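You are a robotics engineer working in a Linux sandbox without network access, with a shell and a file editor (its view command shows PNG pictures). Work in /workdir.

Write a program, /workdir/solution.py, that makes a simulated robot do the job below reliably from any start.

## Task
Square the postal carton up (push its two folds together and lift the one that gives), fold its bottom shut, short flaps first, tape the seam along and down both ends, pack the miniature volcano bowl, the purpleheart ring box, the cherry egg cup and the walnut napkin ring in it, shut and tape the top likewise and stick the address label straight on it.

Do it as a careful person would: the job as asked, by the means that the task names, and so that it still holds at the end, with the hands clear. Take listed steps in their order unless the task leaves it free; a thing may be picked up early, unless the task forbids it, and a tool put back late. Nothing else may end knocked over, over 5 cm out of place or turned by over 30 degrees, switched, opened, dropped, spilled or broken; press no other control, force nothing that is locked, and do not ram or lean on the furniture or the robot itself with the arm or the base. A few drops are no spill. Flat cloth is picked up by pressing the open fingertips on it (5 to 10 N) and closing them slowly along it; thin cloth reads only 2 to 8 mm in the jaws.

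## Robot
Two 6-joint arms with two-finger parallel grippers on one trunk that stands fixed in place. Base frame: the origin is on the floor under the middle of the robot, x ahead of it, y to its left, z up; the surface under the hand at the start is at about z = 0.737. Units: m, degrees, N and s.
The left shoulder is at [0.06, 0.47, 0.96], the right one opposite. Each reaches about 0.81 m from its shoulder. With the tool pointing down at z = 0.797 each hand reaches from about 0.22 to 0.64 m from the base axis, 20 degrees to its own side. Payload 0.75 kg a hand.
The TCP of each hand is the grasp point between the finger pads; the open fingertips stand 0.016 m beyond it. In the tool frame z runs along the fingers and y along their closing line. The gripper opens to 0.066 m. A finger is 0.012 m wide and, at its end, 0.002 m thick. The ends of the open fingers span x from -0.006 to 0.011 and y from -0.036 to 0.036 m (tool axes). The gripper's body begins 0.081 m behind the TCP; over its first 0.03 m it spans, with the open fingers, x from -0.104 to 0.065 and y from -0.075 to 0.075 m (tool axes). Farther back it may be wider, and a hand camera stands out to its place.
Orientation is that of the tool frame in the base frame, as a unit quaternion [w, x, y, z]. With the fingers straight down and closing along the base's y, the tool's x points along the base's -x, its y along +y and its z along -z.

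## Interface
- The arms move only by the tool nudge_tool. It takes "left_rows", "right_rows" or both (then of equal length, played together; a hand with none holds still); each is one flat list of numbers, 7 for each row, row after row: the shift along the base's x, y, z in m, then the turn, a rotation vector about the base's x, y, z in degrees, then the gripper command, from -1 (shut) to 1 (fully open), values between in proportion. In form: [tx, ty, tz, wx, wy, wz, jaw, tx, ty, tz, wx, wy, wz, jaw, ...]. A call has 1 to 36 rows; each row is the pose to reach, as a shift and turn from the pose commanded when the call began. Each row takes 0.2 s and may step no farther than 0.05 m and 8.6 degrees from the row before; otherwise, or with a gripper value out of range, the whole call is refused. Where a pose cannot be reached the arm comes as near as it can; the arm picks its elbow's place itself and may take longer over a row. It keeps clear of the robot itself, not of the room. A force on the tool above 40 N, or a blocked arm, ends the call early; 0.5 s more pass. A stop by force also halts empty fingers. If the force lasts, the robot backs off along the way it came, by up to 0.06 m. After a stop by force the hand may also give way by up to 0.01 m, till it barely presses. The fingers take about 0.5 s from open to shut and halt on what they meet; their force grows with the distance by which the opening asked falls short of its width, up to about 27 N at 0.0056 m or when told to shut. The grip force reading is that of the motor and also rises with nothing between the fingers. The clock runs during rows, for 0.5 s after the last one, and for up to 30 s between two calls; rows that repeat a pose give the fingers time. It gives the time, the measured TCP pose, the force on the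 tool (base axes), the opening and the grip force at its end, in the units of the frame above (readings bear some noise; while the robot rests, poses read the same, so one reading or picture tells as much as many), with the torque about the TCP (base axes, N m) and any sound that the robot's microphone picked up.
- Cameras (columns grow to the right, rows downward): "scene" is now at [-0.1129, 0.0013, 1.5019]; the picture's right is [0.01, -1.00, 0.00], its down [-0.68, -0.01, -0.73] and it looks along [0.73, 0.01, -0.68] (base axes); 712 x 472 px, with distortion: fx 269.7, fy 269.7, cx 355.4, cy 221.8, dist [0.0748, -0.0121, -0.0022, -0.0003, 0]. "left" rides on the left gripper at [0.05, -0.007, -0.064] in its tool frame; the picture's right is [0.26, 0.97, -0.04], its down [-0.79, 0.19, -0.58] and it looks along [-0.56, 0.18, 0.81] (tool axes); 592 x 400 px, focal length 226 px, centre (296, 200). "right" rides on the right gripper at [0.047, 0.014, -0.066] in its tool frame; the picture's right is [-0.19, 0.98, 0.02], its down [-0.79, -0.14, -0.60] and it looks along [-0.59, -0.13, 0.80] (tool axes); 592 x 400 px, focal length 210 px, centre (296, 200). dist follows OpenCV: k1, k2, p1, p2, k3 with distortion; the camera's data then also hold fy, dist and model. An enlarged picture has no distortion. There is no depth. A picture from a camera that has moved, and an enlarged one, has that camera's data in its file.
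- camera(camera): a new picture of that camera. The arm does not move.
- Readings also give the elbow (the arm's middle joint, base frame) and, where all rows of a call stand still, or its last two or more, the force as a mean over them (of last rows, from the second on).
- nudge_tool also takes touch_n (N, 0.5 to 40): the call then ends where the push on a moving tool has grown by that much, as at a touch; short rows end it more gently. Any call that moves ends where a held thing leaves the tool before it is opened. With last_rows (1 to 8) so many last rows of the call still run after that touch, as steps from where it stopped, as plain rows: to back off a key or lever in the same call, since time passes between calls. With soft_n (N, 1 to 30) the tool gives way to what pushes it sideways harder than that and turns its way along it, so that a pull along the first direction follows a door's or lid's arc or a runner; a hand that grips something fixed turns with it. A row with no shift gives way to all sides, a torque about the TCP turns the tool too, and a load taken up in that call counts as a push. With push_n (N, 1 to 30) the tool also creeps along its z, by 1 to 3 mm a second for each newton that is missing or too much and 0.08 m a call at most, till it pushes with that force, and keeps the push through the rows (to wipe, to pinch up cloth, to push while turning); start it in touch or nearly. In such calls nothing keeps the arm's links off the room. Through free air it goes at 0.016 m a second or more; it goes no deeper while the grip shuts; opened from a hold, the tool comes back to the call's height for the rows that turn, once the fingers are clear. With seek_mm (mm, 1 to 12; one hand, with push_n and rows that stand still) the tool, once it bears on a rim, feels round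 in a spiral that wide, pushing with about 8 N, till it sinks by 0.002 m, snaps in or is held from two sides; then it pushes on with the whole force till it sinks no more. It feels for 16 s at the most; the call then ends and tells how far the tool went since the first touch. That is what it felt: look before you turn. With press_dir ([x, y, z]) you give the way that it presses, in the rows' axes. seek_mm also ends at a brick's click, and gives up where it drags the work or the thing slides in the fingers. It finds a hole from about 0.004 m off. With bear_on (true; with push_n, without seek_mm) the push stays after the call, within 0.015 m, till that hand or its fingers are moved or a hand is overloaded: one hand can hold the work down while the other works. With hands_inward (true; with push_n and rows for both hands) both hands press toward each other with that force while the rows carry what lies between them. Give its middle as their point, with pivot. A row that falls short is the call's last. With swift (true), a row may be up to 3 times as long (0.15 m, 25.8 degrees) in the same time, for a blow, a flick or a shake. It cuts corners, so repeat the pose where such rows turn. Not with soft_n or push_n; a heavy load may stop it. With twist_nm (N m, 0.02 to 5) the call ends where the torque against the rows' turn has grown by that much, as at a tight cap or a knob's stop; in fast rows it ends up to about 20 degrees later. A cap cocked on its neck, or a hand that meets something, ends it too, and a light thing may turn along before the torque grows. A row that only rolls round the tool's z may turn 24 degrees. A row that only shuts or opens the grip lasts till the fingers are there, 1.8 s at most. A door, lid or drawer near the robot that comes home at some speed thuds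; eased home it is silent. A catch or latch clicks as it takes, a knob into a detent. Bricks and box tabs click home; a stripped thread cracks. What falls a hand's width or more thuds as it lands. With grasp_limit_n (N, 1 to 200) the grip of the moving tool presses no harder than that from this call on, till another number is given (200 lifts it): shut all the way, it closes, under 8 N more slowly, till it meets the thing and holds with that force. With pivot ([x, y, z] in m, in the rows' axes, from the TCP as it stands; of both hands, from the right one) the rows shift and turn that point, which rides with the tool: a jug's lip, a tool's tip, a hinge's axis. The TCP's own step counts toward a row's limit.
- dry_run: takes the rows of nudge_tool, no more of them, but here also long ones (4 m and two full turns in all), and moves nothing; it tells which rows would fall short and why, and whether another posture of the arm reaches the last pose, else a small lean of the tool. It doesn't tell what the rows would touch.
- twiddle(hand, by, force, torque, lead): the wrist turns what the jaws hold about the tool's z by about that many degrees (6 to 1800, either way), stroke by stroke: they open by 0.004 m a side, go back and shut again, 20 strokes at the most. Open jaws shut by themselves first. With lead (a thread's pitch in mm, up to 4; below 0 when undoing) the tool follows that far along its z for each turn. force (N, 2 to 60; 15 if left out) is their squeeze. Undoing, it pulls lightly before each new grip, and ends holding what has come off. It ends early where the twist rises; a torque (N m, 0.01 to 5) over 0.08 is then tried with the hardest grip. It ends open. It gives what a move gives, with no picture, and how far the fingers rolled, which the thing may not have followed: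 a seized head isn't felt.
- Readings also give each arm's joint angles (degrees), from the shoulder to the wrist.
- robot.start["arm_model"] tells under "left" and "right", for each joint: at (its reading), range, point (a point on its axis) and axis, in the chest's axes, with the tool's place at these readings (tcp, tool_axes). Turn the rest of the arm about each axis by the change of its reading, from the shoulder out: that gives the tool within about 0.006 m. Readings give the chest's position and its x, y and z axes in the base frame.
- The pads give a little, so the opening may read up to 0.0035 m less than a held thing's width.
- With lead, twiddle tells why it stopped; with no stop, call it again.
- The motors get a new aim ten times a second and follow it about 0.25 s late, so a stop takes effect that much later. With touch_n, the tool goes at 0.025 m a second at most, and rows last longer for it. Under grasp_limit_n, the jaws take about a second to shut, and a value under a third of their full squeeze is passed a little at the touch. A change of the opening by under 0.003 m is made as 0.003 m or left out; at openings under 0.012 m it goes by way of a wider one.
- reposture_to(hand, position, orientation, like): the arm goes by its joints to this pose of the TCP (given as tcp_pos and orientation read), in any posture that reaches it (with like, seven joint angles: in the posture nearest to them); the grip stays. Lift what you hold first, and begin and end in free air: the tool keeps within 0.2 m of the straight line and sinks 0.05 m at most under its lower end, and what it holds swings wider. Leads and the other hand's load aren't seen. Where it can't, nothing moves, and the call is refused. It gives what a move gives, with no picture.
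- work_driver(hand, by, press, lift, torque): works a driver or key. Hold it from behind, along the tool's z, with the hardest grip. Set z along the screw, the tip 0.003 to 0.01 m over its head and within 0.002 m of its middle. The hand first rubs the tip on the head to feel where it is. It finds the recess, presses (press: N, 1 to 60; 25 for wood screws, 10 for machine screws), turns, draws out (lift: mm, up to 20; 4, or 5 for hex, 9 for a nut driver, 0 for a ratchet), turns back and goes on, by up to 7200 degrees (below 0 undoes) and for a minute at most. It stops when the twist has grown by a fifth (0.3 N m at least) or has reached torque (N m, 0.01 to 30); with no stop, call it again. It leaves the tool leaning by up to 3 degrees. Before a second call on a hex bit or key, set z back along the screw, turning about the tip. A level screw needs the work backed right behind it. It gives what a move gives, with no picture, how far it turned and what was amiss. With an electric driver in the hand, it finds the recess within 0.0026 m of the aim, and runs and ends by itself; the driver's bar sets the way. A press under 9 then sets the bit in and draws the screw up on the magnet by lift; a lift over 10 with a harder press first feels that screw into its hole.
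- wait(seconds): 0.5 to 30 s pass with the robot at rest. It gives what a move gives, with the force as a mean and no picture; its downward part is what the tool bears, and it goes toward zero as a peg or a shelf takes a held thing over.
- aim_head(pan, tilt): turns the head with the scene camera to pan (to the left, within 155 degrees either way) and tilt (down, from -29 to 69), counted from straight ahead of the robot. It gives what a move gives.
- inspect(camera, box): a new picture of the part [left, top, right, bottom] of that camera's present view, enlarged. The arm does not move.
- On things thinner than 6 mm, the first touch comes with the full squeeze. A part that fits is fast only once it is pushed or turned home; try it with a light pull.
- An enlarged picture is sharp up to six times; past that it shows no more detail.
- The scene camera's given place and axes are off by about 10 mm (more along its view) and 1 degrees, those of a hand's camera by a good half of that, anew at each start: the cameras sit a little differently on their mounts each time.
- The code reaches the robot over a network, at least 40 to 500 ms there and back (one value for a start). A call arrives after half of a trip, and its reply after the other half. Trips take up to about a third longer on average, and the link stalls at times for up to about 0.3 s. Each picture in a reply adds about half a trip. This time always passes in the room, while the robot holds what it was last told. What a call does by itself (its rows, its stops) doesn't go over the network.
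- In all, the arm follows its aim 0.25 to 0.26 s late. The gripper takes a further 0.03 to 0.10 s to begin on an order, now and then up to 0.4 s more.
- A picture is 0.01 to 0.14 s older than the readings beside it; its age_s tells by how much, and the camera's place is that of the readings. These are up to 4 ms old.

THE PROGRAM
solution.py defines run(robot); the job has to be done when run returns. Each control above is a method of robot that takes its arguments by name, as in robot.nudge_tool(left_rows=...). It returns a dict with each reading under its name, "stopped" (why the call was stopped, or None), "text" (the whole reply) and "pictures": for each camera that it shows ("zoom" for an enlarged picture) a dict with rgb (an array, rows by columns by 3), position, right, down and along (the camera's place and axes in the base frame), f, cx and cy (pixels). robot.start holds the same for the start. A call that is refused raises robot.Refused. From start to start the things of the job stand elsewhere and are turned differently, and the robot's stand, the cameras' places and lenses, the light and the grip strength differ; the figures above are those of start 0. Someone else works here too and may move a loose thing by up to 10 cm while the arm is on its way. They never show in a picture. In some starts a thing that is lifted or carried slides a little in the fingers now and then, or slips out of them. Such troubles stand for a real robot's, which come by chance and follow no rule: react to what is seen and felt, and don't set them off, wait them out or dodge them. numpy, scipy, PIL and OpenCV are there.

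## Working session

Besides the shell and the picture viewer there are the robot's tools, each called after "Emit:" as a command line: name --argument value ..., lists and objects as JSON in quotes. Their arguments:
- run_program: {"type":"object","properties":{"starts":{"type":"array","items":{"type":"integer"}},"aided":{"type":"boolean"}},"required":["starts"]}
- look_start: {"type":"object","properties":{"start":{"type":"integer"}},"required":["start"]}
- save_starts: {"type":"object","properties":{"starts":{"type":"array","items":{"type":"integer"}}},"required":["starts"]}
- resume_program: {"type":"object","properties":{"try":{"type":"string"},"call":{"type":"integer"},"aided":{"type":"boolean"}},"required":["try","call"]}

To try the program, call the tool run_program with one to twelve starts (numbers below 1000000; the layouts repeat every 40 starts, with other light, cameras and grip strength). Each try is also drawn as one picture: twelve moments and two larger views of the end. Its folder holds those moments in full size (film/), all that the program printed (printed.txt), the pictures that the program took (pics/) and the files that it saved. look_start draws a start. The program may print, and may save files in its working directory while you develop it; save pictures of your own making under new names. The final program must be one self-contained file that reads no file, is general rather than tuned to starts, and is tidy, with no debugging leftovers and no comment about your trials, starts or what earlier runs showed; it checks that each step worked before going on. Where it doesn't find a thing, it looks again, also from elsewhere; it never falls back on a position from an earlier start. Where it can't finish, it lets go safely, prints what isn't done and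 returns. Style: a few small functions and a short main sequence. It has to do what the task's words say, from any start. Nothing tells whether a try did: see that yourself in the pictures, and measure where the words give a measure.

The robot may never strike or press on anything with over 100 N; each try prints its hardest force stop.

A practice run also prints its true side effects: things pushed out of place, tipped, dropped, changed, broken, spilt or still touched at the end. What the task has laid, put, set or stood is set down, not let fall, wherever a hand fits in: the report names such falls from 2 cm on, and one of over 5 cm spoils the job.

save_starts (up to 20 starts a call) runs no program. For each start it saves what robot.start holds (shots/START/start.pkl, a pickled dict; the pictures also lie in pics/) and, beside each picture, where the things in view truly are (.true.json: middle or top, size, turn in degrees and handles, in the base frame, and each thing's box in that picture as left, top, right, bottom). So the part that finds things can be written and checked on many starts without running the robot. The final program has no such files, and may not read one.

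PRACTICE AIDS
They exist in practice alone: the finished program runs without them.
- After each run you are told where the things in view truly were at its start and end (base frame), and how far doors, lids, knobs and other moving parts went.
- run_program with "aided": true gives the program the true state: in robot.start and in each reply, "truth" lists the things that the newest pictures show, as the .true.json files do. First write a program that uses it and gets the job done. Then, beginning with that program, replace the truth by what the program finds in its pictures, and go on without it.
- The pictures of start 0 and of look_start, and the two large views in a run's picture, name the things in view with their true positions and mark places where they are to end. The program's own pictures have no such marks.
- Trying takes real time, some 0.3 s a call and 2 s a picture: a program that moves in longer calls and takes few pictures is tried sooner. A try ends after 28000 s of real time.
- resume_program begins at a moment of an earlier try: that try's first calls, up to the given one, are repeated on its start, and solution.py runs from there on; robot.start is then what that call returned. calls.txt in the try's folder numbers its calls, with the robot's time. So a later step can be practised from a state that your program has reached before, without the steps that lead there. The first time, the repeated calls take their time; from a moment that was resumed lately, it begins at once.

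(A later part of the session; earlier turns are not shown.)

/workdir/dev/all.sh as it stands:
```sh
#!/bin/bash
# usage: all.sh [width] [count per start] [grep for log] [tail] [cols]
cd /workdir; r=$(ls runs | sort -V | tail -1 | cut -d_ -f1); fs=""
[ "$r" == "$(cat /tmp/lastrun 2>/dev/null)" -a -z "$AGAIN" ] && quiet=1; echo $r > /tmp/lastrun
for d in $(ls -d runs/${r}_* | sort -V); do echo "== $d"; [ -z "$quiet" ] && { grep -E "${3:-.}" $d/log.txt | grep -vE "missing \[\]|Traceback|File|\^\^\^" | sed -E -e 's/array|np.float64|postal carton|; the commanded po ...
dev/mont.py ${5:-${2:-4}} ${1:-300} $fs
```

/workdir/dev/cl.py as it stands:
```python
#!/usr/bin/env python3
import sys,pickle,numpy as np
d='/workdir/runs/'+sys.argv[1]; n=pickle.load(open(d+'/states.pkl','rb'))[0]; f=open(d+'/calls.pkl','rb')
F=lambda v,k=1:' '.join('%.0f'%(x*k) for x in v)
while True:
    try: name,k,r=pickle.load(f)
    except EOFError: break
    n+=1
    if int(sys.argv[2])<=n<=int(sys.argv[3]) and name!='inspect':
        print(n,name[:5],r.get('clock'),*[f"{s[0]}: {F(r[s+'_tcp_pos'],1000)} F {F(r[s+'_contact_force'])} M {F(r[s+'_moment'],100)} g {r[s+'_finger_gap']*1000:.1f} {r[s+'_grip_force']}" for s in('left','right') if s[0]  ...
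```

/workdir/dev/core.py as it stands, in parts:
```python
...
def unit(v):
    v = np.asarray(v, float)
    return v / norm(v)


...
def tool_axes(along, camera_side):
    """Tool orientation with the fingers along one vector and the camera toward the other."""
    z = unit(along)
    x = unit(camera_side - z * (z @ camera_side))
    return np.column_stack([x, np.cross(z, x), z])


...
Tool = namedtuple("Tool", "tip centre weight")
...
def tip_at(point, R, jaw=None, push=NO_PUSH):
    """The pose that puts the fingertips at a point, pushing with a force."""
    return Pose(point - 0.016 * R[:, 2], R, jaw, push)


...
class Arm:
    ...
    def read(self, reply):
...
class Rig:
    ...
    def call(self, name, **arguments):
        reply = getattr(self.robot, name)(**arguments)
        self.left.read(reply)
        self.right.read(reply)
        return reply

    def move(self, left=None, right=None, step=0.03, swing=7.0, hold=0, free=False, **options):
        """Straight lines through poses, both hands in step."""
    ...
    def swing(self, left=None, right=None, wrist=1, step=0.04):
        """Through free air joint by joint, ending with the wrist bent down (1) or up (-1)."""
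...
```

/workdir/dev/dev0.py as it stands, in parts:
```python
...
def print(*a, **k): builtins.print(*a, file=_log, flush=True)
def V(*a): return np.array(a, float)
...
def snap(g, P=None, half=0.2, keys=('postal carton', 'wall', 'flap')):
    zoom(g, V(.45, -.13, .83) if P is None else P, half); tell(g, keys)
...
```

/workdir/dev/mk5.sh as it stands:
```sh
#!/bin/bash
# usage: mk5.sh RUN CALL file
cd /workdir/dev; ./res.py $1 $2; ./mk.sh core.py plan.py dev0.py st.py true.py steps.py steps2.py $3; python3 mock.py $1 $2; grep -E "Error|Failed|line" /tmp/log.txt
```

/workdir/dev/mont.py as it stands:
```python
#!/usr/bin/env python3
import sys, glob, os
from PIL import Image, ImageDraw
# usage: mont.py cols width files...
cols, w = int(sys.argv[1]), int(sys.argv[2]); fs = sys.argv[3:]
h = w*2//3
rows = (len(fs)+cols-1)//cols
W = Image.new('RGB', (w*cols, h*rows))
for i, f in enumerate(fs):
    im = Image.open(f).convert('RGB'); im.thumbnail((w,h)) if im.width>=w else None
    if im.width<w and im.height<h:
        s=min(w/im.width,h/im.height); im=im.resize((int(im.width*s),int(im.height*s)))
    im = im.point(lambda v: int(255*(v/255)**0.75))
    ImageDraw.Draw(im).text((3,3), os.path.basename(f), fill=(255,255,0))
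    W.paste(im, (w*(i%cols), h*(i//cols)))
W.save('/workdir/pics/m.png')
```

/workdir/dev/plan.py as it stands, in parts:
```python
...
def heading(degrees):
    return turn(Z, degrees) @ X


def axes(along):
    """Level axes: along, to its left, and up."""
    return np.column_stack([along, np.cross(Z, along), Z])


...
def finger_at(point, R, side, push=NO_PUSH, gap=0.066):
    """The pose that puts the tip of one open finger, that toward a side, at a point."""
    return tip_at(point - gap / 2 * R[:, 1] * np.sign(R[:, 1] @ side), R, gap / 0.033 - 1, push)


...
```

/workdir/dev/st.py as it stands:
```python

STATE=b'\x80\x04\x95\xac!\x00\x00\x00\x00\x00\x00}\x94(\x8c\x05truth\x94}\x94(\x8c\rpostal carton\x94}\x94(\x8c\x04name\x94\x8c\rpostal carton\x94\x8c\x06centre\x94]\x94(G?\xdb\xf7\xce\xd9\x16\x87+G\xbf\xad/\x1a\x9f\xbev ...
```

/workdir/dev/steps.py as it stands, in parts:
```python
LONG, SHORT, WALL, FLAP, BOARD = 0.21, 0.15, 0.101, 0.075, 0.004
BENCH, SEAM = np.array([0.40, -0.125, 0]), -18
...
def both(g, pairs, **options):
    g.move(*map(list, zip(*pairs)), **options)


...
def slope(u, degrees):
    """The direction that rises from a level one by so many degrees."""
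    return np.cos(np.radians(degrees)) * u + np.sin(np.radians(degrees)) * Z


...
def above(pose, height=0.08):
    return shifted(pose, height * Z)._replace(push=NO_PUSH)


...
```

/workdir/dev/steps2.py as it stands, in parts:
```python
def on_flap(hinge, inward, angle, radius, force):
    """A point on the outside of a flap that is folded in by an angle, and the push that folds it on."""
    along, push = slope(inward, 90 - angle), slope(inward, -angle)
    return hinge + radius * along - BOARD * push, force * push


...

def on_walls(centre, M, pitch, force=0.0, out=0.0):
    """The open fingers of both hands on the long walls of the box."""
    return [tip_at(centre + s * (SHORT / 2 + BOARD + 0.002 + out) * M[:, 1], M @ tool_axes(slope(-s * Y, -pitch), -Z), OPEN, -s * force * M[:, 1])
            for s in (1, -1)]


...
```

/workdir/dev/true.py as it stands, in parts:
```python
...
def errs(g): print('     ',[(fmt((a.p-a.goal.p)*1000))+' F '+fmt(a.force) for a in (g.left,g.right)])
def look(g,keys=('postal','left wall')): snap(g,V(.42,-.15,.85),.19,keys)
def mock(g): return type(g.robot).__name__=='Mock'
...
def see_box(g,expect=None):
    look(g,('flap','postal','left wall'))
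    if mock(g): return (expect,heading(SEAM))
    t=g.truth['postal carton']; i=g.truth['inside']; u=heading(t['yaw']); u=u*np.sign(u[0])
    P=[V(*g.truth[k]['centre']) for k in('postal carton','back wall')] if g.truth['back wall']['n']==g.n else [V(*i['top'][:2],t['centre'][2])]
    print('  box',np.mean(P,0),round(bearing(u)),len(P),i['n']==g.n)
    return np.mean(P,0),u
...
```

View /workdir/pics/m.png

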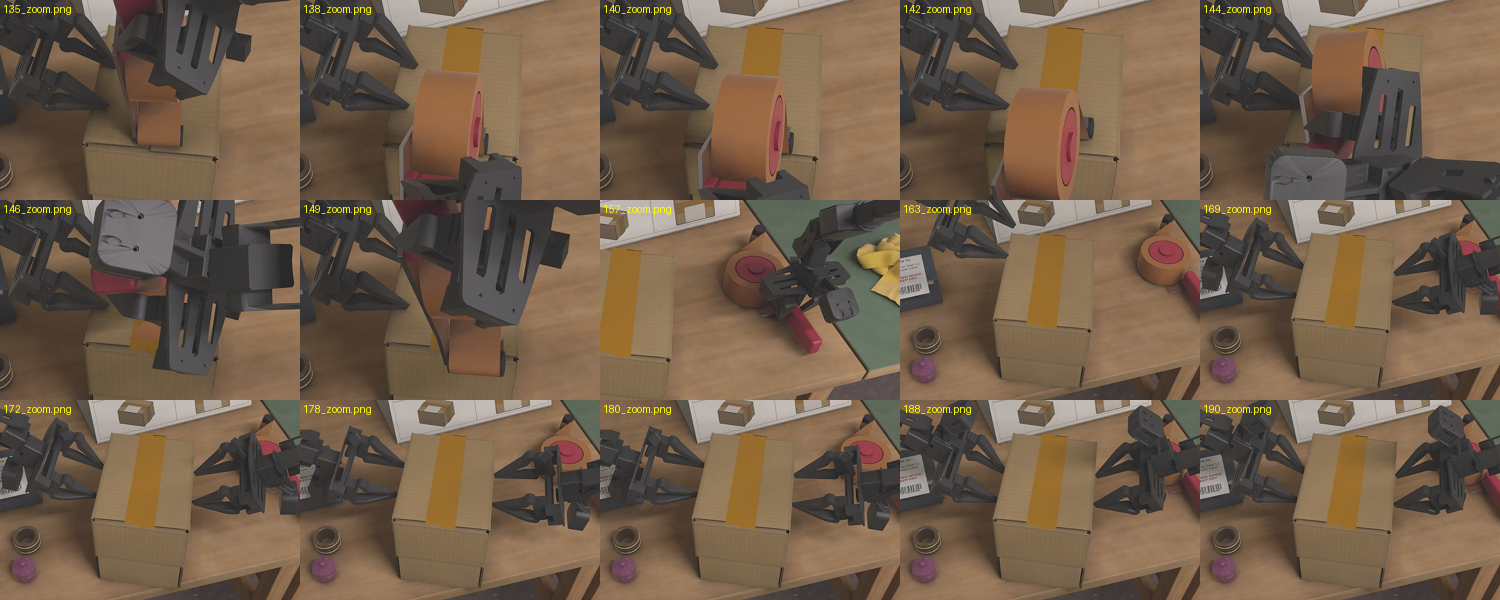

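```bash
cd /workdir && for r in 028 029 030 031 032 033; do for d in runs/${r}_*; do echo $d $(grep -o "postal carton \[[^]]*\] yaw [-0-9.]*" $d/log.txt | sed 's/postal carton//; s/ yaw//; s/0\././g; s/,//g' | uniq | head -8 | tr '\n' ' '); done; done; dev/cl.py 066_start23 133 141
```

```text
runs/028_start18 [.331 -.135 .946] -129.0 [.324 -.15 .881] -93.0 [.323 -.149 .88] -94.0 [.322 -.147 .877] -94.0 [.319 -.139 .871] -95.0
runs/029_start18 [.321 -.109 .87] -97.0 [.316 -.137 .87] -96.0 [.315 -.15 .87] -96.0 [.313 -.154 .87] -94.0 [.312 -.157 .87] -94.0 [.311 -.158 .87] -94.0
runs/030_start18 [.312 -.162 .87] -94.0 [.309 -.161 .87] -94.0 [.305 -.161 .87] -93.0 [.304 -.161 .87] -93.0 [.306 -.162 .87] -93.0 [.304 -.161 .87] -93.0
runs/031_start18 [.296 -.16 .87] -94.0 [.284 -.16 .87] -92.0 [.283 -.169 .87] -10.0 [.284 -.169 .87] -10.0 [.291 -.164 .87] -95.0 [.282 -.173 .87] -10.0 [.291 -.171 .87] -94.0 [.279 -.178 .87] -99.0
runs/032_start18 [.303 -.163 .87] -93.0 [.302 -.165 .87] -93.0
runs/033_start18 [.3 -.165 .87] -93.0 [.289 -.167 .871] -93.0 [.311 -.143 .87] -63.0 [.314 -.144 .87] -62.0 [.315 -.145 .87] -62.0 [.314 -.145 .87] -62.0 [.326 -.156 .87] -61.0 [.344 -.133 .87] -66.0
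133 nudge 262.3 l: 464 47 962 F 6 -4 -0 M 1 -5 -10 g 66.0 0.0 r: 362 -305 962 F -0 2 2 M -2 1 13 g 66.0 0.0
134 nudge 263.8 l: 443 -21 884 F -6 6 2 M 11 3 0 g 66.0 0.1 r: 383 -240 885 F -3 -2 2 M 7 8 4 g 66.0 0.1
135 nudge 265.6 l: 442 -36 880 F -0 13 1 M 11 -7 -31 g 66.0 0.1 r: 386 -220 881 F -6 -12 -1 M 8 6 33 g 66.0 0.0
136 nudge 267.6 l: 441 -35 902 F 3 10 -3 M -5 -7 -23 g 66.0 0.1 r: 384 -219 905 F -4 -10 -5 M 4 2 29 g 66.0 0.1
138 wait 270.3 l: 441 -35 902 F 3 9 -4 M -11 -4 -20 g 66.0 0.1 r: 384 -219 905 F -3 -10 -4 M 5 0 31 g 66.0 0.1
140 nudge 274.8 l: 461 50 956 F 6 -3 -2 M -7 -7 0 g 66.0 0.1 r: 361 -306 962 F -1 0 -3 M -2 -8 -5 g 66.0 0.1
141 nudge 276.0 l: 462 50 956 F 1 -0 3 M 9 -6 8 g 66.0 0.1 r: 361 -307 960 F 1 -0 2 M -10 8 -3 g 66.0 0.1
```

```bash
cd /workdir/dev && cat > e7.py <<'E'

def main(g):
    g.verbose=False; c,u=V(.4125,-.13,.873),heading(-16)
    g.swing(*(above(p,.08) for p in on_walls(c,axes(u),35,0,.09)))
    for pitch,F,z0,dz,st in((35,14,-.03,.06,.02),(10,8,-.0,.035,.01)):
        at=lambda p,f,out=0: on_walls(p+z0*Z,axes(u),pitch,f,out)
        both(g,[at(c,0,.02)],free=True)
        both(g,[at(c,0),at(c,F)],step=.008); errs(g); snap(g,c,.13,('postal','flap'))
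        both(g,[at(c+dz*Z,F)],step=st); errs(g); snap(g,c,.13,('postal','flap'))
        g.call('wait',seconds=2); snap(g,c,.13,('postal',))
        both(g,[at(c,F),at(c,0),at(c,0,.02)],step=.01)
    both(g,[on_walls(c+.03*Z,axes(u),35,0,.01)]); g.move(on_walls(c,axes(u),35,0,.08)[0])
    g.move(right=on_walls(c+.03*Z,axes(u),35,0,-.03)[1],step=.005); errs(g); snap(g,c,.13,('postal','flap'))
E
./mk5.sh 066_start23 131 e7.py
```

```text
/workdir/runs/066_start23 131
mock done
```

Emit:
resume_program --try "066_start23" --call 131 --aided true

```text
start 23: the program ran to its end; ended at 287 s after 22 calls; force stops 0; side effects: pk carton back is still touched; picture: runs/067_start23/film.png
truly, at the start (base frame, m): postal carton middle [0.464, -0.086, 0.748], turned -92.0 degrees; miniature volcano bowl middle [0.308, 0.203, 0.757], turned 6.0 degrees; postal carton inside top [0.42, -0.085, 0.825], turned -92.0 degrees; purpleheart ring box middle [0.367, 0.11, 0.767], turned -79.0 degrees; cherry egg cup middle [0.395, 0.184, 0.767], turned 90.0 degrees; walnut napkin ring middle [0.436, 0.104, 0.762], turned -62.0 degrees; address label middle [0.56, 0.132, 0.821], turned -82.0 degrees; jaw screw middle [0.415, 0.323, 0.78], turned 167.0 degrees; jaw screw middle [0.37, 0.333, 0.78], turned 167.0 degrees; red hex key middle [0.557, 0.29, 0.803], turned -103.0 degrees; jaw screw middle [0.459, 0.313, 0.78], turned 167.0 degrees; postal carton front bottom flap middle [0.376, -0.083, 0.748], turned to 0.0 degrees (shut 90.0, open 0.0); postal carton left bottom flap middle [0.381, -0.053, 0.754], turned to 0.0 degrees (shut 90.0, open 0.0); postal carton back bottom flap middle [0.37, -0.233, 0.757], turned to 0.0 degrees (shut 90.0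, open 0.0); jaw screw middle [0.504, 0.302, 0.78], turned 167.0 degrees; screw rack middle [0.459, 0.313, 0.765], turned -103.0 degrees
truly, at the end (base frame, m): postal carton middle [0.446, -0.03, 0.873], turned 162.0 degrees; miniature volcano bowl middle [0.308, 0.203, 0.757], turned 6.0 degrees; postal carton inside top [0.422, -0.103, 0.917], turned 162.0 degrees; purpleheart ring box middle [0.367, 0.11, 0.767], turned -79.0 degrees; cherry egg cup middle [0.395, 0.184, 0.767], turned 90.0 degrees; walnut napkin ring middle [0.436, 0.104, 0.762], turned -62.0 degrees; address label middle [0.56, 0.132, 0.821], turned -82.0 degrees; postal carton back wall middle [0.395, -0.175, 0.873], turned to 91.7 degrees (shut 90.0, open 0.0); postal carton back bottom flap middle [0.406, -0.138, 0.923], turned to 90.3 degrees (shut 90.0, open 0.0); postal carton left bottom flap middle [0.486, -0.122, 0.919], turned to 90.3 degrees (shut 90.0, open 0.0); postal carton front bottom flap middle [0.434, -0.066, 0.923], turned to 90.3 degrees (shut 90.0, open 0.0); postal carton right bottom flap middle [0.355, -0.082, 0.919], turned to 90.6 degrees (shut 90.0, open 0.0); postal carton front top flap middle [0.446, -0.03, 0.784], turned to 0.3 degrees (shut 90.0, open 0.0); postal carton back top flap middle [0.395, -0.174, 0.784], turned to 0.8 degrees (shut 90.0, open 0.0); postal carton left wall middle [0.522, -0.135, 0.873], turned to 88.3 degrees (shut 90.0, open 0.0); postal carton right wall middle [0.319, -0.07, 0.873], turned to 88.3 degrees (shut 90.0, open 0.0)
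truly, parts that move: postal carton front bottom flap turns from 90 (shut) to 0 (open) degrees: 0 at the start, 0 to 90.4 on the way, 90.3 at the end; postal carton left bottom flap turns from 90 (shut) to 0 (open) degrees: 0 at the start, 0 to 90.5 on the way, 90.3 at the end; postal carton back bottom flap turns from 90 (shut) to 0 (open) degrees: 0 at the start, 0 to 90.3 on the way, 90.3 at the end; postal carton right bottom flap turns from 90 (shut) to 0 (open) degrees: 90.7 at the start, 90.6 to 90.7 on the way, 90.6 at the end; postal carton right wall turns from 90 (shut) to 0 (open) degrees: 88.2 at the start, 88.2 to 88.3 on the way, 88.3 at the end; postal carton back wall turns from 90 (shut) to 0 (open) degrees: 91.8 at the start, 91.7 to 91.8 on the way, 91.7 at the end; postal carton right top flap turns from 90 (shut) to 0 (open) degrees: 0 at the start, 0 to 0 on the way, 0 at the end; postal carton back top flap turns from 90 (shut) to 0 (open) degrees: 0.8 at the start, 0.2 to 1.2 on the way, 0.8 at the end
```

```bash
cd /workdir && dev/all.sh 300 28 . 15 4
```

```text
== runs/067_start23
 -1 -2 0 F 3 17 2, -0 2 1 F -7 -17 1 T136 bbf:90 btf:1 fbf:90 ftf:0 lbf:90 0.437, -0.059, 0.873] yaw 163.0 tilt 90 rbf:91
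 -4 -1 -4 F 4 16 -3, -2 3 -2 F -6 -17 -5 T138 bbf:90 btf:1 fbf:90 ftf:0 lbf:90 0.437, -0.058, 0.873] yaw 163.0 tilt 90 rbf:91
 T 140 0.437, -0.058, 0.873] yaw 163.0 tilt 90
 -4 -3 -2 F -1 10 2, -2 3 0 F -5 -8 3 T144 bbf:90 btf:1 fbf:90 ftf:0 lbf:90 0.436, -0.059, 0.873] yaw 163.0 tilt 90 rbf:91
 -5 -3 -3 F 10 2 -3, -2 4 -3 F 1 -7 -5 T146 bbf:90 btf:1 fbf:90 ftf:0 lbf:90 0.435, -0.058, 0.905] yaw 163.0 tilt 90 rbf:91
 T 148 0.434, -0.058, 0.901] yaw 163.0 tilt 90
 3 1 0 F 7 -4 -3, -0 1 -0 F -4 -2 0 T153 bbf:90 btf:1 fbf:90 ftf:0 lbf:90 0.446, -0.03, 0.873] yaw 162.0 tilt 90 rbf:91
```

```bash
cd /workdir/dev
python3 - <<'E'
s=open('steps2.py').read()
s=s[:s.index("def on_walls")]+'''def on_walls(point, seam, roll, force=0.0, out=0.0, pitch=7):
    """The open fingers of both hands on the long walls; they grip only when nearly square to them."""
    left = np.cross(Z, seam)
    return [tip_at(point + s * (SHORT / 2 + BOARD + out) * left, tool_axes(slope(-s * left, -pitch), slope(-seam, -roll)), 0.6, -s * force * left)
            for s in (1, -1)]


def tip_over(g, foot, seam, half, ahead, to):
    """Squeeze the box, so far ahead of its middle, and tip it onto the face that is toward the robot."""
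    point, height, way = foot + ahead * seam + 0.13 * Z, half + ahead, []
    for t in np.linspace(0, 1, 10):
        place = (1 - t) * (foot + ahead * seam) + t * to + (0.018 + slope(X, 90 * t) @ (0.13, 0, height)) * Z
        way.append(on_walls(place, unit((1 - t) * seam + t * heading(SEAM)), 90 * t, 8))
    g.swing(*on_walls(point + 0.06 * Z, seam, 0, 0, 0.06, 20))
    both(g, [on_walls(point, seam, 0, 0, 0.015)], free=True)
    both(g, [on_walls(point, seam, 0), on_walls(point, seam, 0, 8)], step=0.008)
    both(g, way + [on_walls(to + height * Z, heading(SEAM), 90, force) for force in (8, 0)], step=0.012, swing=5); errs(g); look(g)
    both(g, [on_walls(to + (height + up) * Z, heading(SEAM), 90, 0, out, pitch) for up, out, pitch in ((0.005, 0.015, 10), (0.1, 0.06, 20))])


def in_long_flaps(rim, seam, angle, radius, force=0.0):
    """One finger of each hand on the inside of a long flap."""
    poses = []
    for inward, pitch in ((np.cross(seam, Z), 55), (np.cross(Z, seam), 75)):
        point, push = on_flap(rim - SHORT / 2 * inward + BOARD * Z, inward, angle, radius, 1)
        poses.append(finger_at(point + BOARD * push, tool_axes(slope(seam, -pitch), -seam), inward, -force * push))
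    return poses


def spread(g, rim, seam):
    """Bend the long flaps outward to make room for the hand."""
    def go(*steps, **options):
        both(g, [in_long_flaps(rim, seam, *step) for step in steps], **options)
    g.swing(*in_long_flaps(rim, seam, 0, 0.12))
    go((10, 0.09), (20, 0.055), free=True)
    go((0, 0.052, 1), (-20, 0.052, 6), (-45, 0.052, 6), (-65, 0.052, 6), step=0.007)
    g.call("wait", seconds=5); errs(g); look(g, ('flap', 'postal'))
    go((-30, 0.055), (0, 0.08), (0, 0.12))
'''
open('steps2.py','w').write(s)
open('e7.py','w').write('''
def main(g):
    g.verbose=False; c,u=V(.4125,-.13,g.T),heading(-16); B=g.bench.centre; e=heading(SEAM)
    tip_over(g,c,u,.109,.012,B-.025*e); c=B-.02*e; snap(g,c+.13*Z,.15)
    if not mock(g): c=(V(*g.truth['postal carton']['centre'])+V(*g.truth['back wall']['centre']))/2; print(c,B-.02*e); c[2]=g.T
    tip_over(g,c,e,.0545,.032,B-.02*e); c,u=see_box(g,B+.0545*Z)
    both(g,[[above(a.goal,.08) for a in (g.left,g.right)]])
    spread(g,c+(WALL/2-.003)*Z,u); see_box(g,c)
''')
E
./mk5.sh 066_start23 131 e7.py
```

```text
/workdir/runs/066_start23 131
  !! limit 135 right 1 sing 70 18 30 0 143 125 79 -174
  !! limit 143 right -4 sing 72 17 38 0 140 125 82 -179
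  !! limit 145 right -2 sing 60 7 -0 0 148 100 60 -146
mock done
```

```bash
cd /workdir/dev && sed -i 's/slope(-seam, -roll)), 0.6/slope(-seam, 18 - roll)), 0.6/' steps2.py && ./mk5.sh 066_start23 131 e7.py
```

```text
/workdir/runs/066_start23 131
mock done
```

Emit:
resume_program --try "066_start23" --call 131 --aided true

```text
start 23: the program ran to its end; ended at 303 s after 23 calls; force stops 0; side effects: none; picture: runs/068_start23/film.png
truly, at the start (base frame, m): postal carton middle [0.464, -0.086, 0.748], turned -92.0 degrees; miniature volcano bowl middle [0.308, 0.203, 0.757], turned 6.0 degrees; postal carton inside top [0.42, -0.085, 0.825], turned -92.0 degrees; purpleheart ring box middle [0.367, 0.11, 0.767], turned -79.0 degrees; cherry egg cup middle [0.395, 0.184, 0.767], turned 90.0 degrees; walnut napkin ring middle [0.436, 0.104, 0.762], turned -62.0 degrees; address label middle [0.56, 0.132, 0.821], turned -82.0 degrees; jaw screw middle [0.415, 0.323, 0.78], turned 167.0 degrees; jaw screw middle [0.37, 0.333, 0.78], turned 167.0 degrees; red hex key middle [0.557, 0.29, 0.803], turned -103.0 degrees; jaw screw middle [0.459, 0.313, 0.78], turned 167.0 degrees; postal carton front bottom flap middle [0.376, -0.083, 0.748], turned to 0.0 degrees (shut 90.0, open 0.0); postal carton left bottom flap middle [0.381, -0.053, 0.754], turned to 0.0 degrees (shut 90.0, open 0.0); postal carton back bottom flap middle [0.37, -0.233, 0.757], turned to 0.0 degrees (shut 90.0, open 0.0); jaw screw middle [0.504, 0.302, 0.78], turned 167.0 degrees; screw rack middle [0.459, 0.313, 0.765], turned -103.0 degrees
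truly, at the end (base frame, m): postal carton middle [0.427, -0.051, 0.798], turned -19.0 degrees; miniature volcano bowl middle [0.308, 0.203, 0.757], turned 6.0 degrees; purpleheart ring box middle [0.367, 0.11, 0.767], turned -79.0 degrees; cherry egg cup middle [0.395, 0.184, 0.767], turned 90.0 degrees; walnut napkin ring middle [0.436, 0.104, 0.762], turned -62.0 degrees; address label middle [0.56, 0.132, 0.821], turned -82.0 degrees; postal carton front top flap middle [0.434, -0.033, 0.882], turned to -29.3 degrees (shut 90.0, open 0.0); postal carton back top flap middle [0.373, -0.218, 0.88], turned to -36.0 degrees (shut 90.0, open 0.0); postal carton left top flap middle [0.303, -0.089, 0.883], turned to -0.0 degrees (shut 90.0, open 0.0); postal carton right top flap middle [0.505, -0.159, 0.883], turned to 0.7 degrees (shut 90.0, open 0.0); postal carton back wall middle [0.381, -0.197, 0.798], turned to 91.7 degrees (shut 90.0, open 0.0); postal carton left wall middle [0.303, -0.089, 0.798], turned to 88.3 degrees (shut 90.0, open 0.0); postal carton right wall middle [0.505, -0.159, 0.798], turned to 88.3 degrees (shut 90.0, open 0.0); postal carton front bottom flap middle [0.415, -0.087, 0.748], turned to 90.3 degrees (shut 90.0, open 0.0); postal carton back bottom flap middle [0.393, -0.161, 0.748], turned to 90.3 degrees (shut 90.0, open 0.0); postal carton right bottom flap middle [0.469, -0.148, 0.752], turned to 90.0 degrees (shut 90.0, open 0.0)
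truly, parts that move: postal carton front bottom flap turns from 90 (shut) to 0 (open) degrees: 0 at the start, 0 to 90.3 on the way, 90.3 at the end; postal carton left bottom flap turns from 90 (shut) to 0 (open) degrees: 0 at the start, 0 to 90.5 on the way, 90 at the end; postal carton back bottom flap turns from 90 (shut) to 0 (open) degrees: 0 at the start, 0 to 90.3 on the way, 90.3 at the end; postal carton right bottom flap turns from 90 (shut) to 0 (open) degrees: 90.7 at the start, 90 to 90.7 on the way, 90 at the end; postal carton right wall turns from 90 (shut) to 0 (open) degrees: 88.3 at the start, 88.3 to 88.3 on the way, 88.3 at the end; postal carton left wall turns from 90 (shut) to 0 (open) degrees: 88.3 at the start, 88.3 to 88.3 on the way, 88.3 at the end; postal carton back wall turns from 90 (shut) to 0 (open) degrees: 91.7 at the start, 91.7 to 91.7 on the way, 91.7 at the end; postal carton front top flap turns from 90 (shut) to 0 (open) degrees: 0.3 at the start, -54.7 to 0.3 on the way, -29.3 at the end
```

```bash
cd /workdir && dev/all.sh 400 28 . 15 3
```

```text
== runs/068_start23
 3 2 -1 F -6 5 3, 3 1 3 F 1 -1 2 T137 lw:88 0.41, -0.046, 0.855] yaw -108.0 tilt 89
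 T 139 bbf:90 btf:1 bw:92 fbf:90 ftf:0 lbf:90 ltf:-0 lw:88 0.41, -0.046, 0.854] yaw -107.0 tilt 88
 0.387 -0.1195 0.8545] 0.381 -0.1188 0.746 ]
 3 0 3 F 0 1 2, 2 -1 -2 F -0 -0 2 T144 lw:88 0.431, -0.056, 0.798] yaw -20.0 tilt 90
 T 146 bbf:90 btf:1 fbf:90 ftf:0 lbf:90 ltf:-0 lw:88 0.431, -0.056, 0.798] yaw -20.0 tilt 90 rtf:1
 box 0.4065 -0.129 0.798 ] -20 2 False
 -3 -4 8 F -2 -3 8, -3 0 0 F 1 3 7 T152 bbf:90 btf:-65 fbf:90 ftf:-55 lbf:90 ltf:-0 0.427, -0.052, 0.798] yaw -20.0 tilt 90 rtf:1
 T 154 bbf:90 btf:-36 fbf:90 ftf:-29 lbf:90 ltf:-0 lw:88 0.427, -0.051, 0.798] yaw -19.0 tilt 90 rtf:1
 box 0.404 -0.124 0.798] -19 2 False
```

View /workdir/pics/m.png

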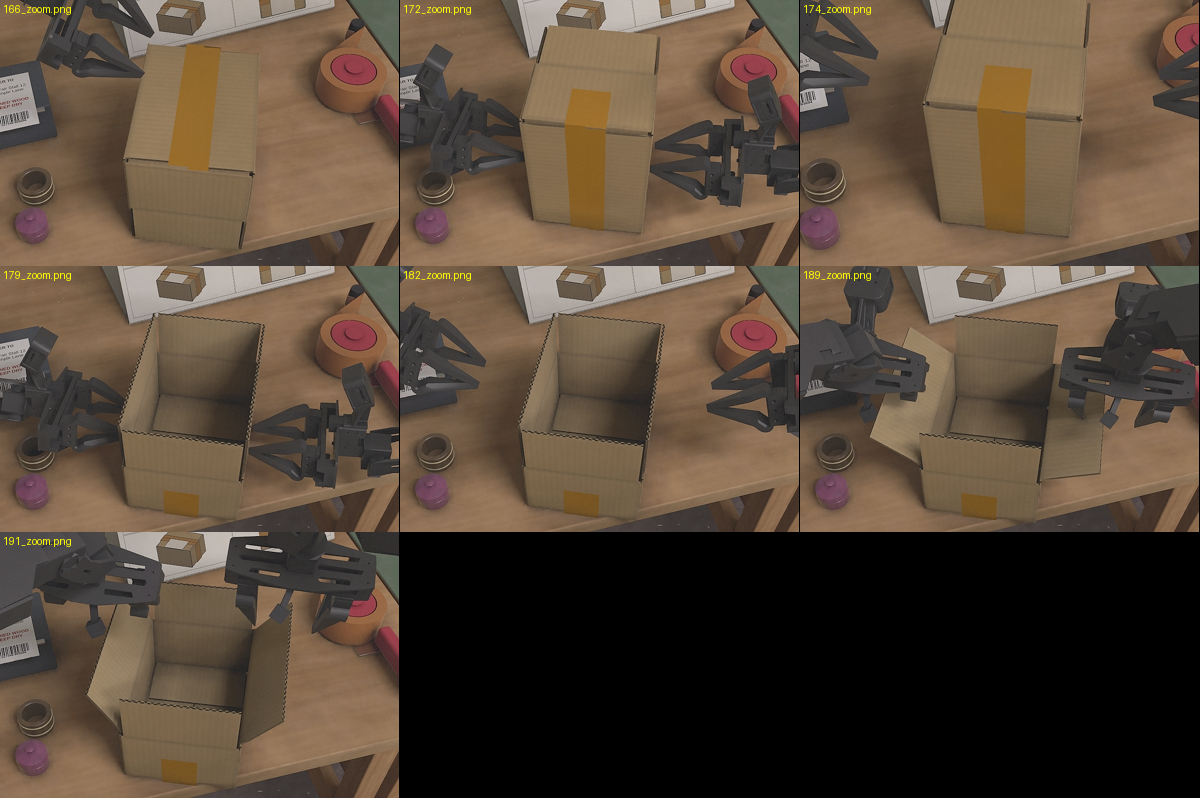

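```bash
cd /workdir; ls; ls dev; wc -l dev/*.py
```

```text
__pycache__
dev
pics
runs
shots
solution.py
start0
all.sh
blk.py
cl.py
core.py
core_old.py
dev0.py
e1.py
e2.py
e3.py
e4.py
e5.py
e6.py
e7.py
fl.py
gun0.py
ident.py
last.sh
layouts.py
lead.py
long0.py
mk.sh
mk4.sh
mk5.sh
mock.py
mont.py
motion0.py
off.py
plan.py
rc.py
res.py
st.py
steps.py
steps2.py
steps_old.py
tools.py
true.py
    20 dev/blk.py
    10 dev/cl.py
   237 dev/core.py
   125 dev/core_old.py
    94 dev/dev0.py
    13 dev/e1.py
    26 dev/e2.py
    10 dev/e3.py
    16 dev/e4.py
    10 dev/e5.py
    13 dev/e6.py
     8 dev/e7.py
     7 dev/fl.py
    14 dev/gun0.py
    36 dev/ident.py
    27 dev/layouts.py
    12 dev/lead.py
    14 dev/long0.py
    32 dev/mock.py
    16 dev/mont.py
   124 dev/motion0.py
     7 dev/off.py
    69 dev/plan.py
     6 dev/rc.py
     8 dev/res.py
     2 dev/st.py
   231 dev/steps.py
   189 dev/steps2.py
   188 dev/steps_old.py
    29 dev/tools.py
    59 dev/true.py
  1652 total
```

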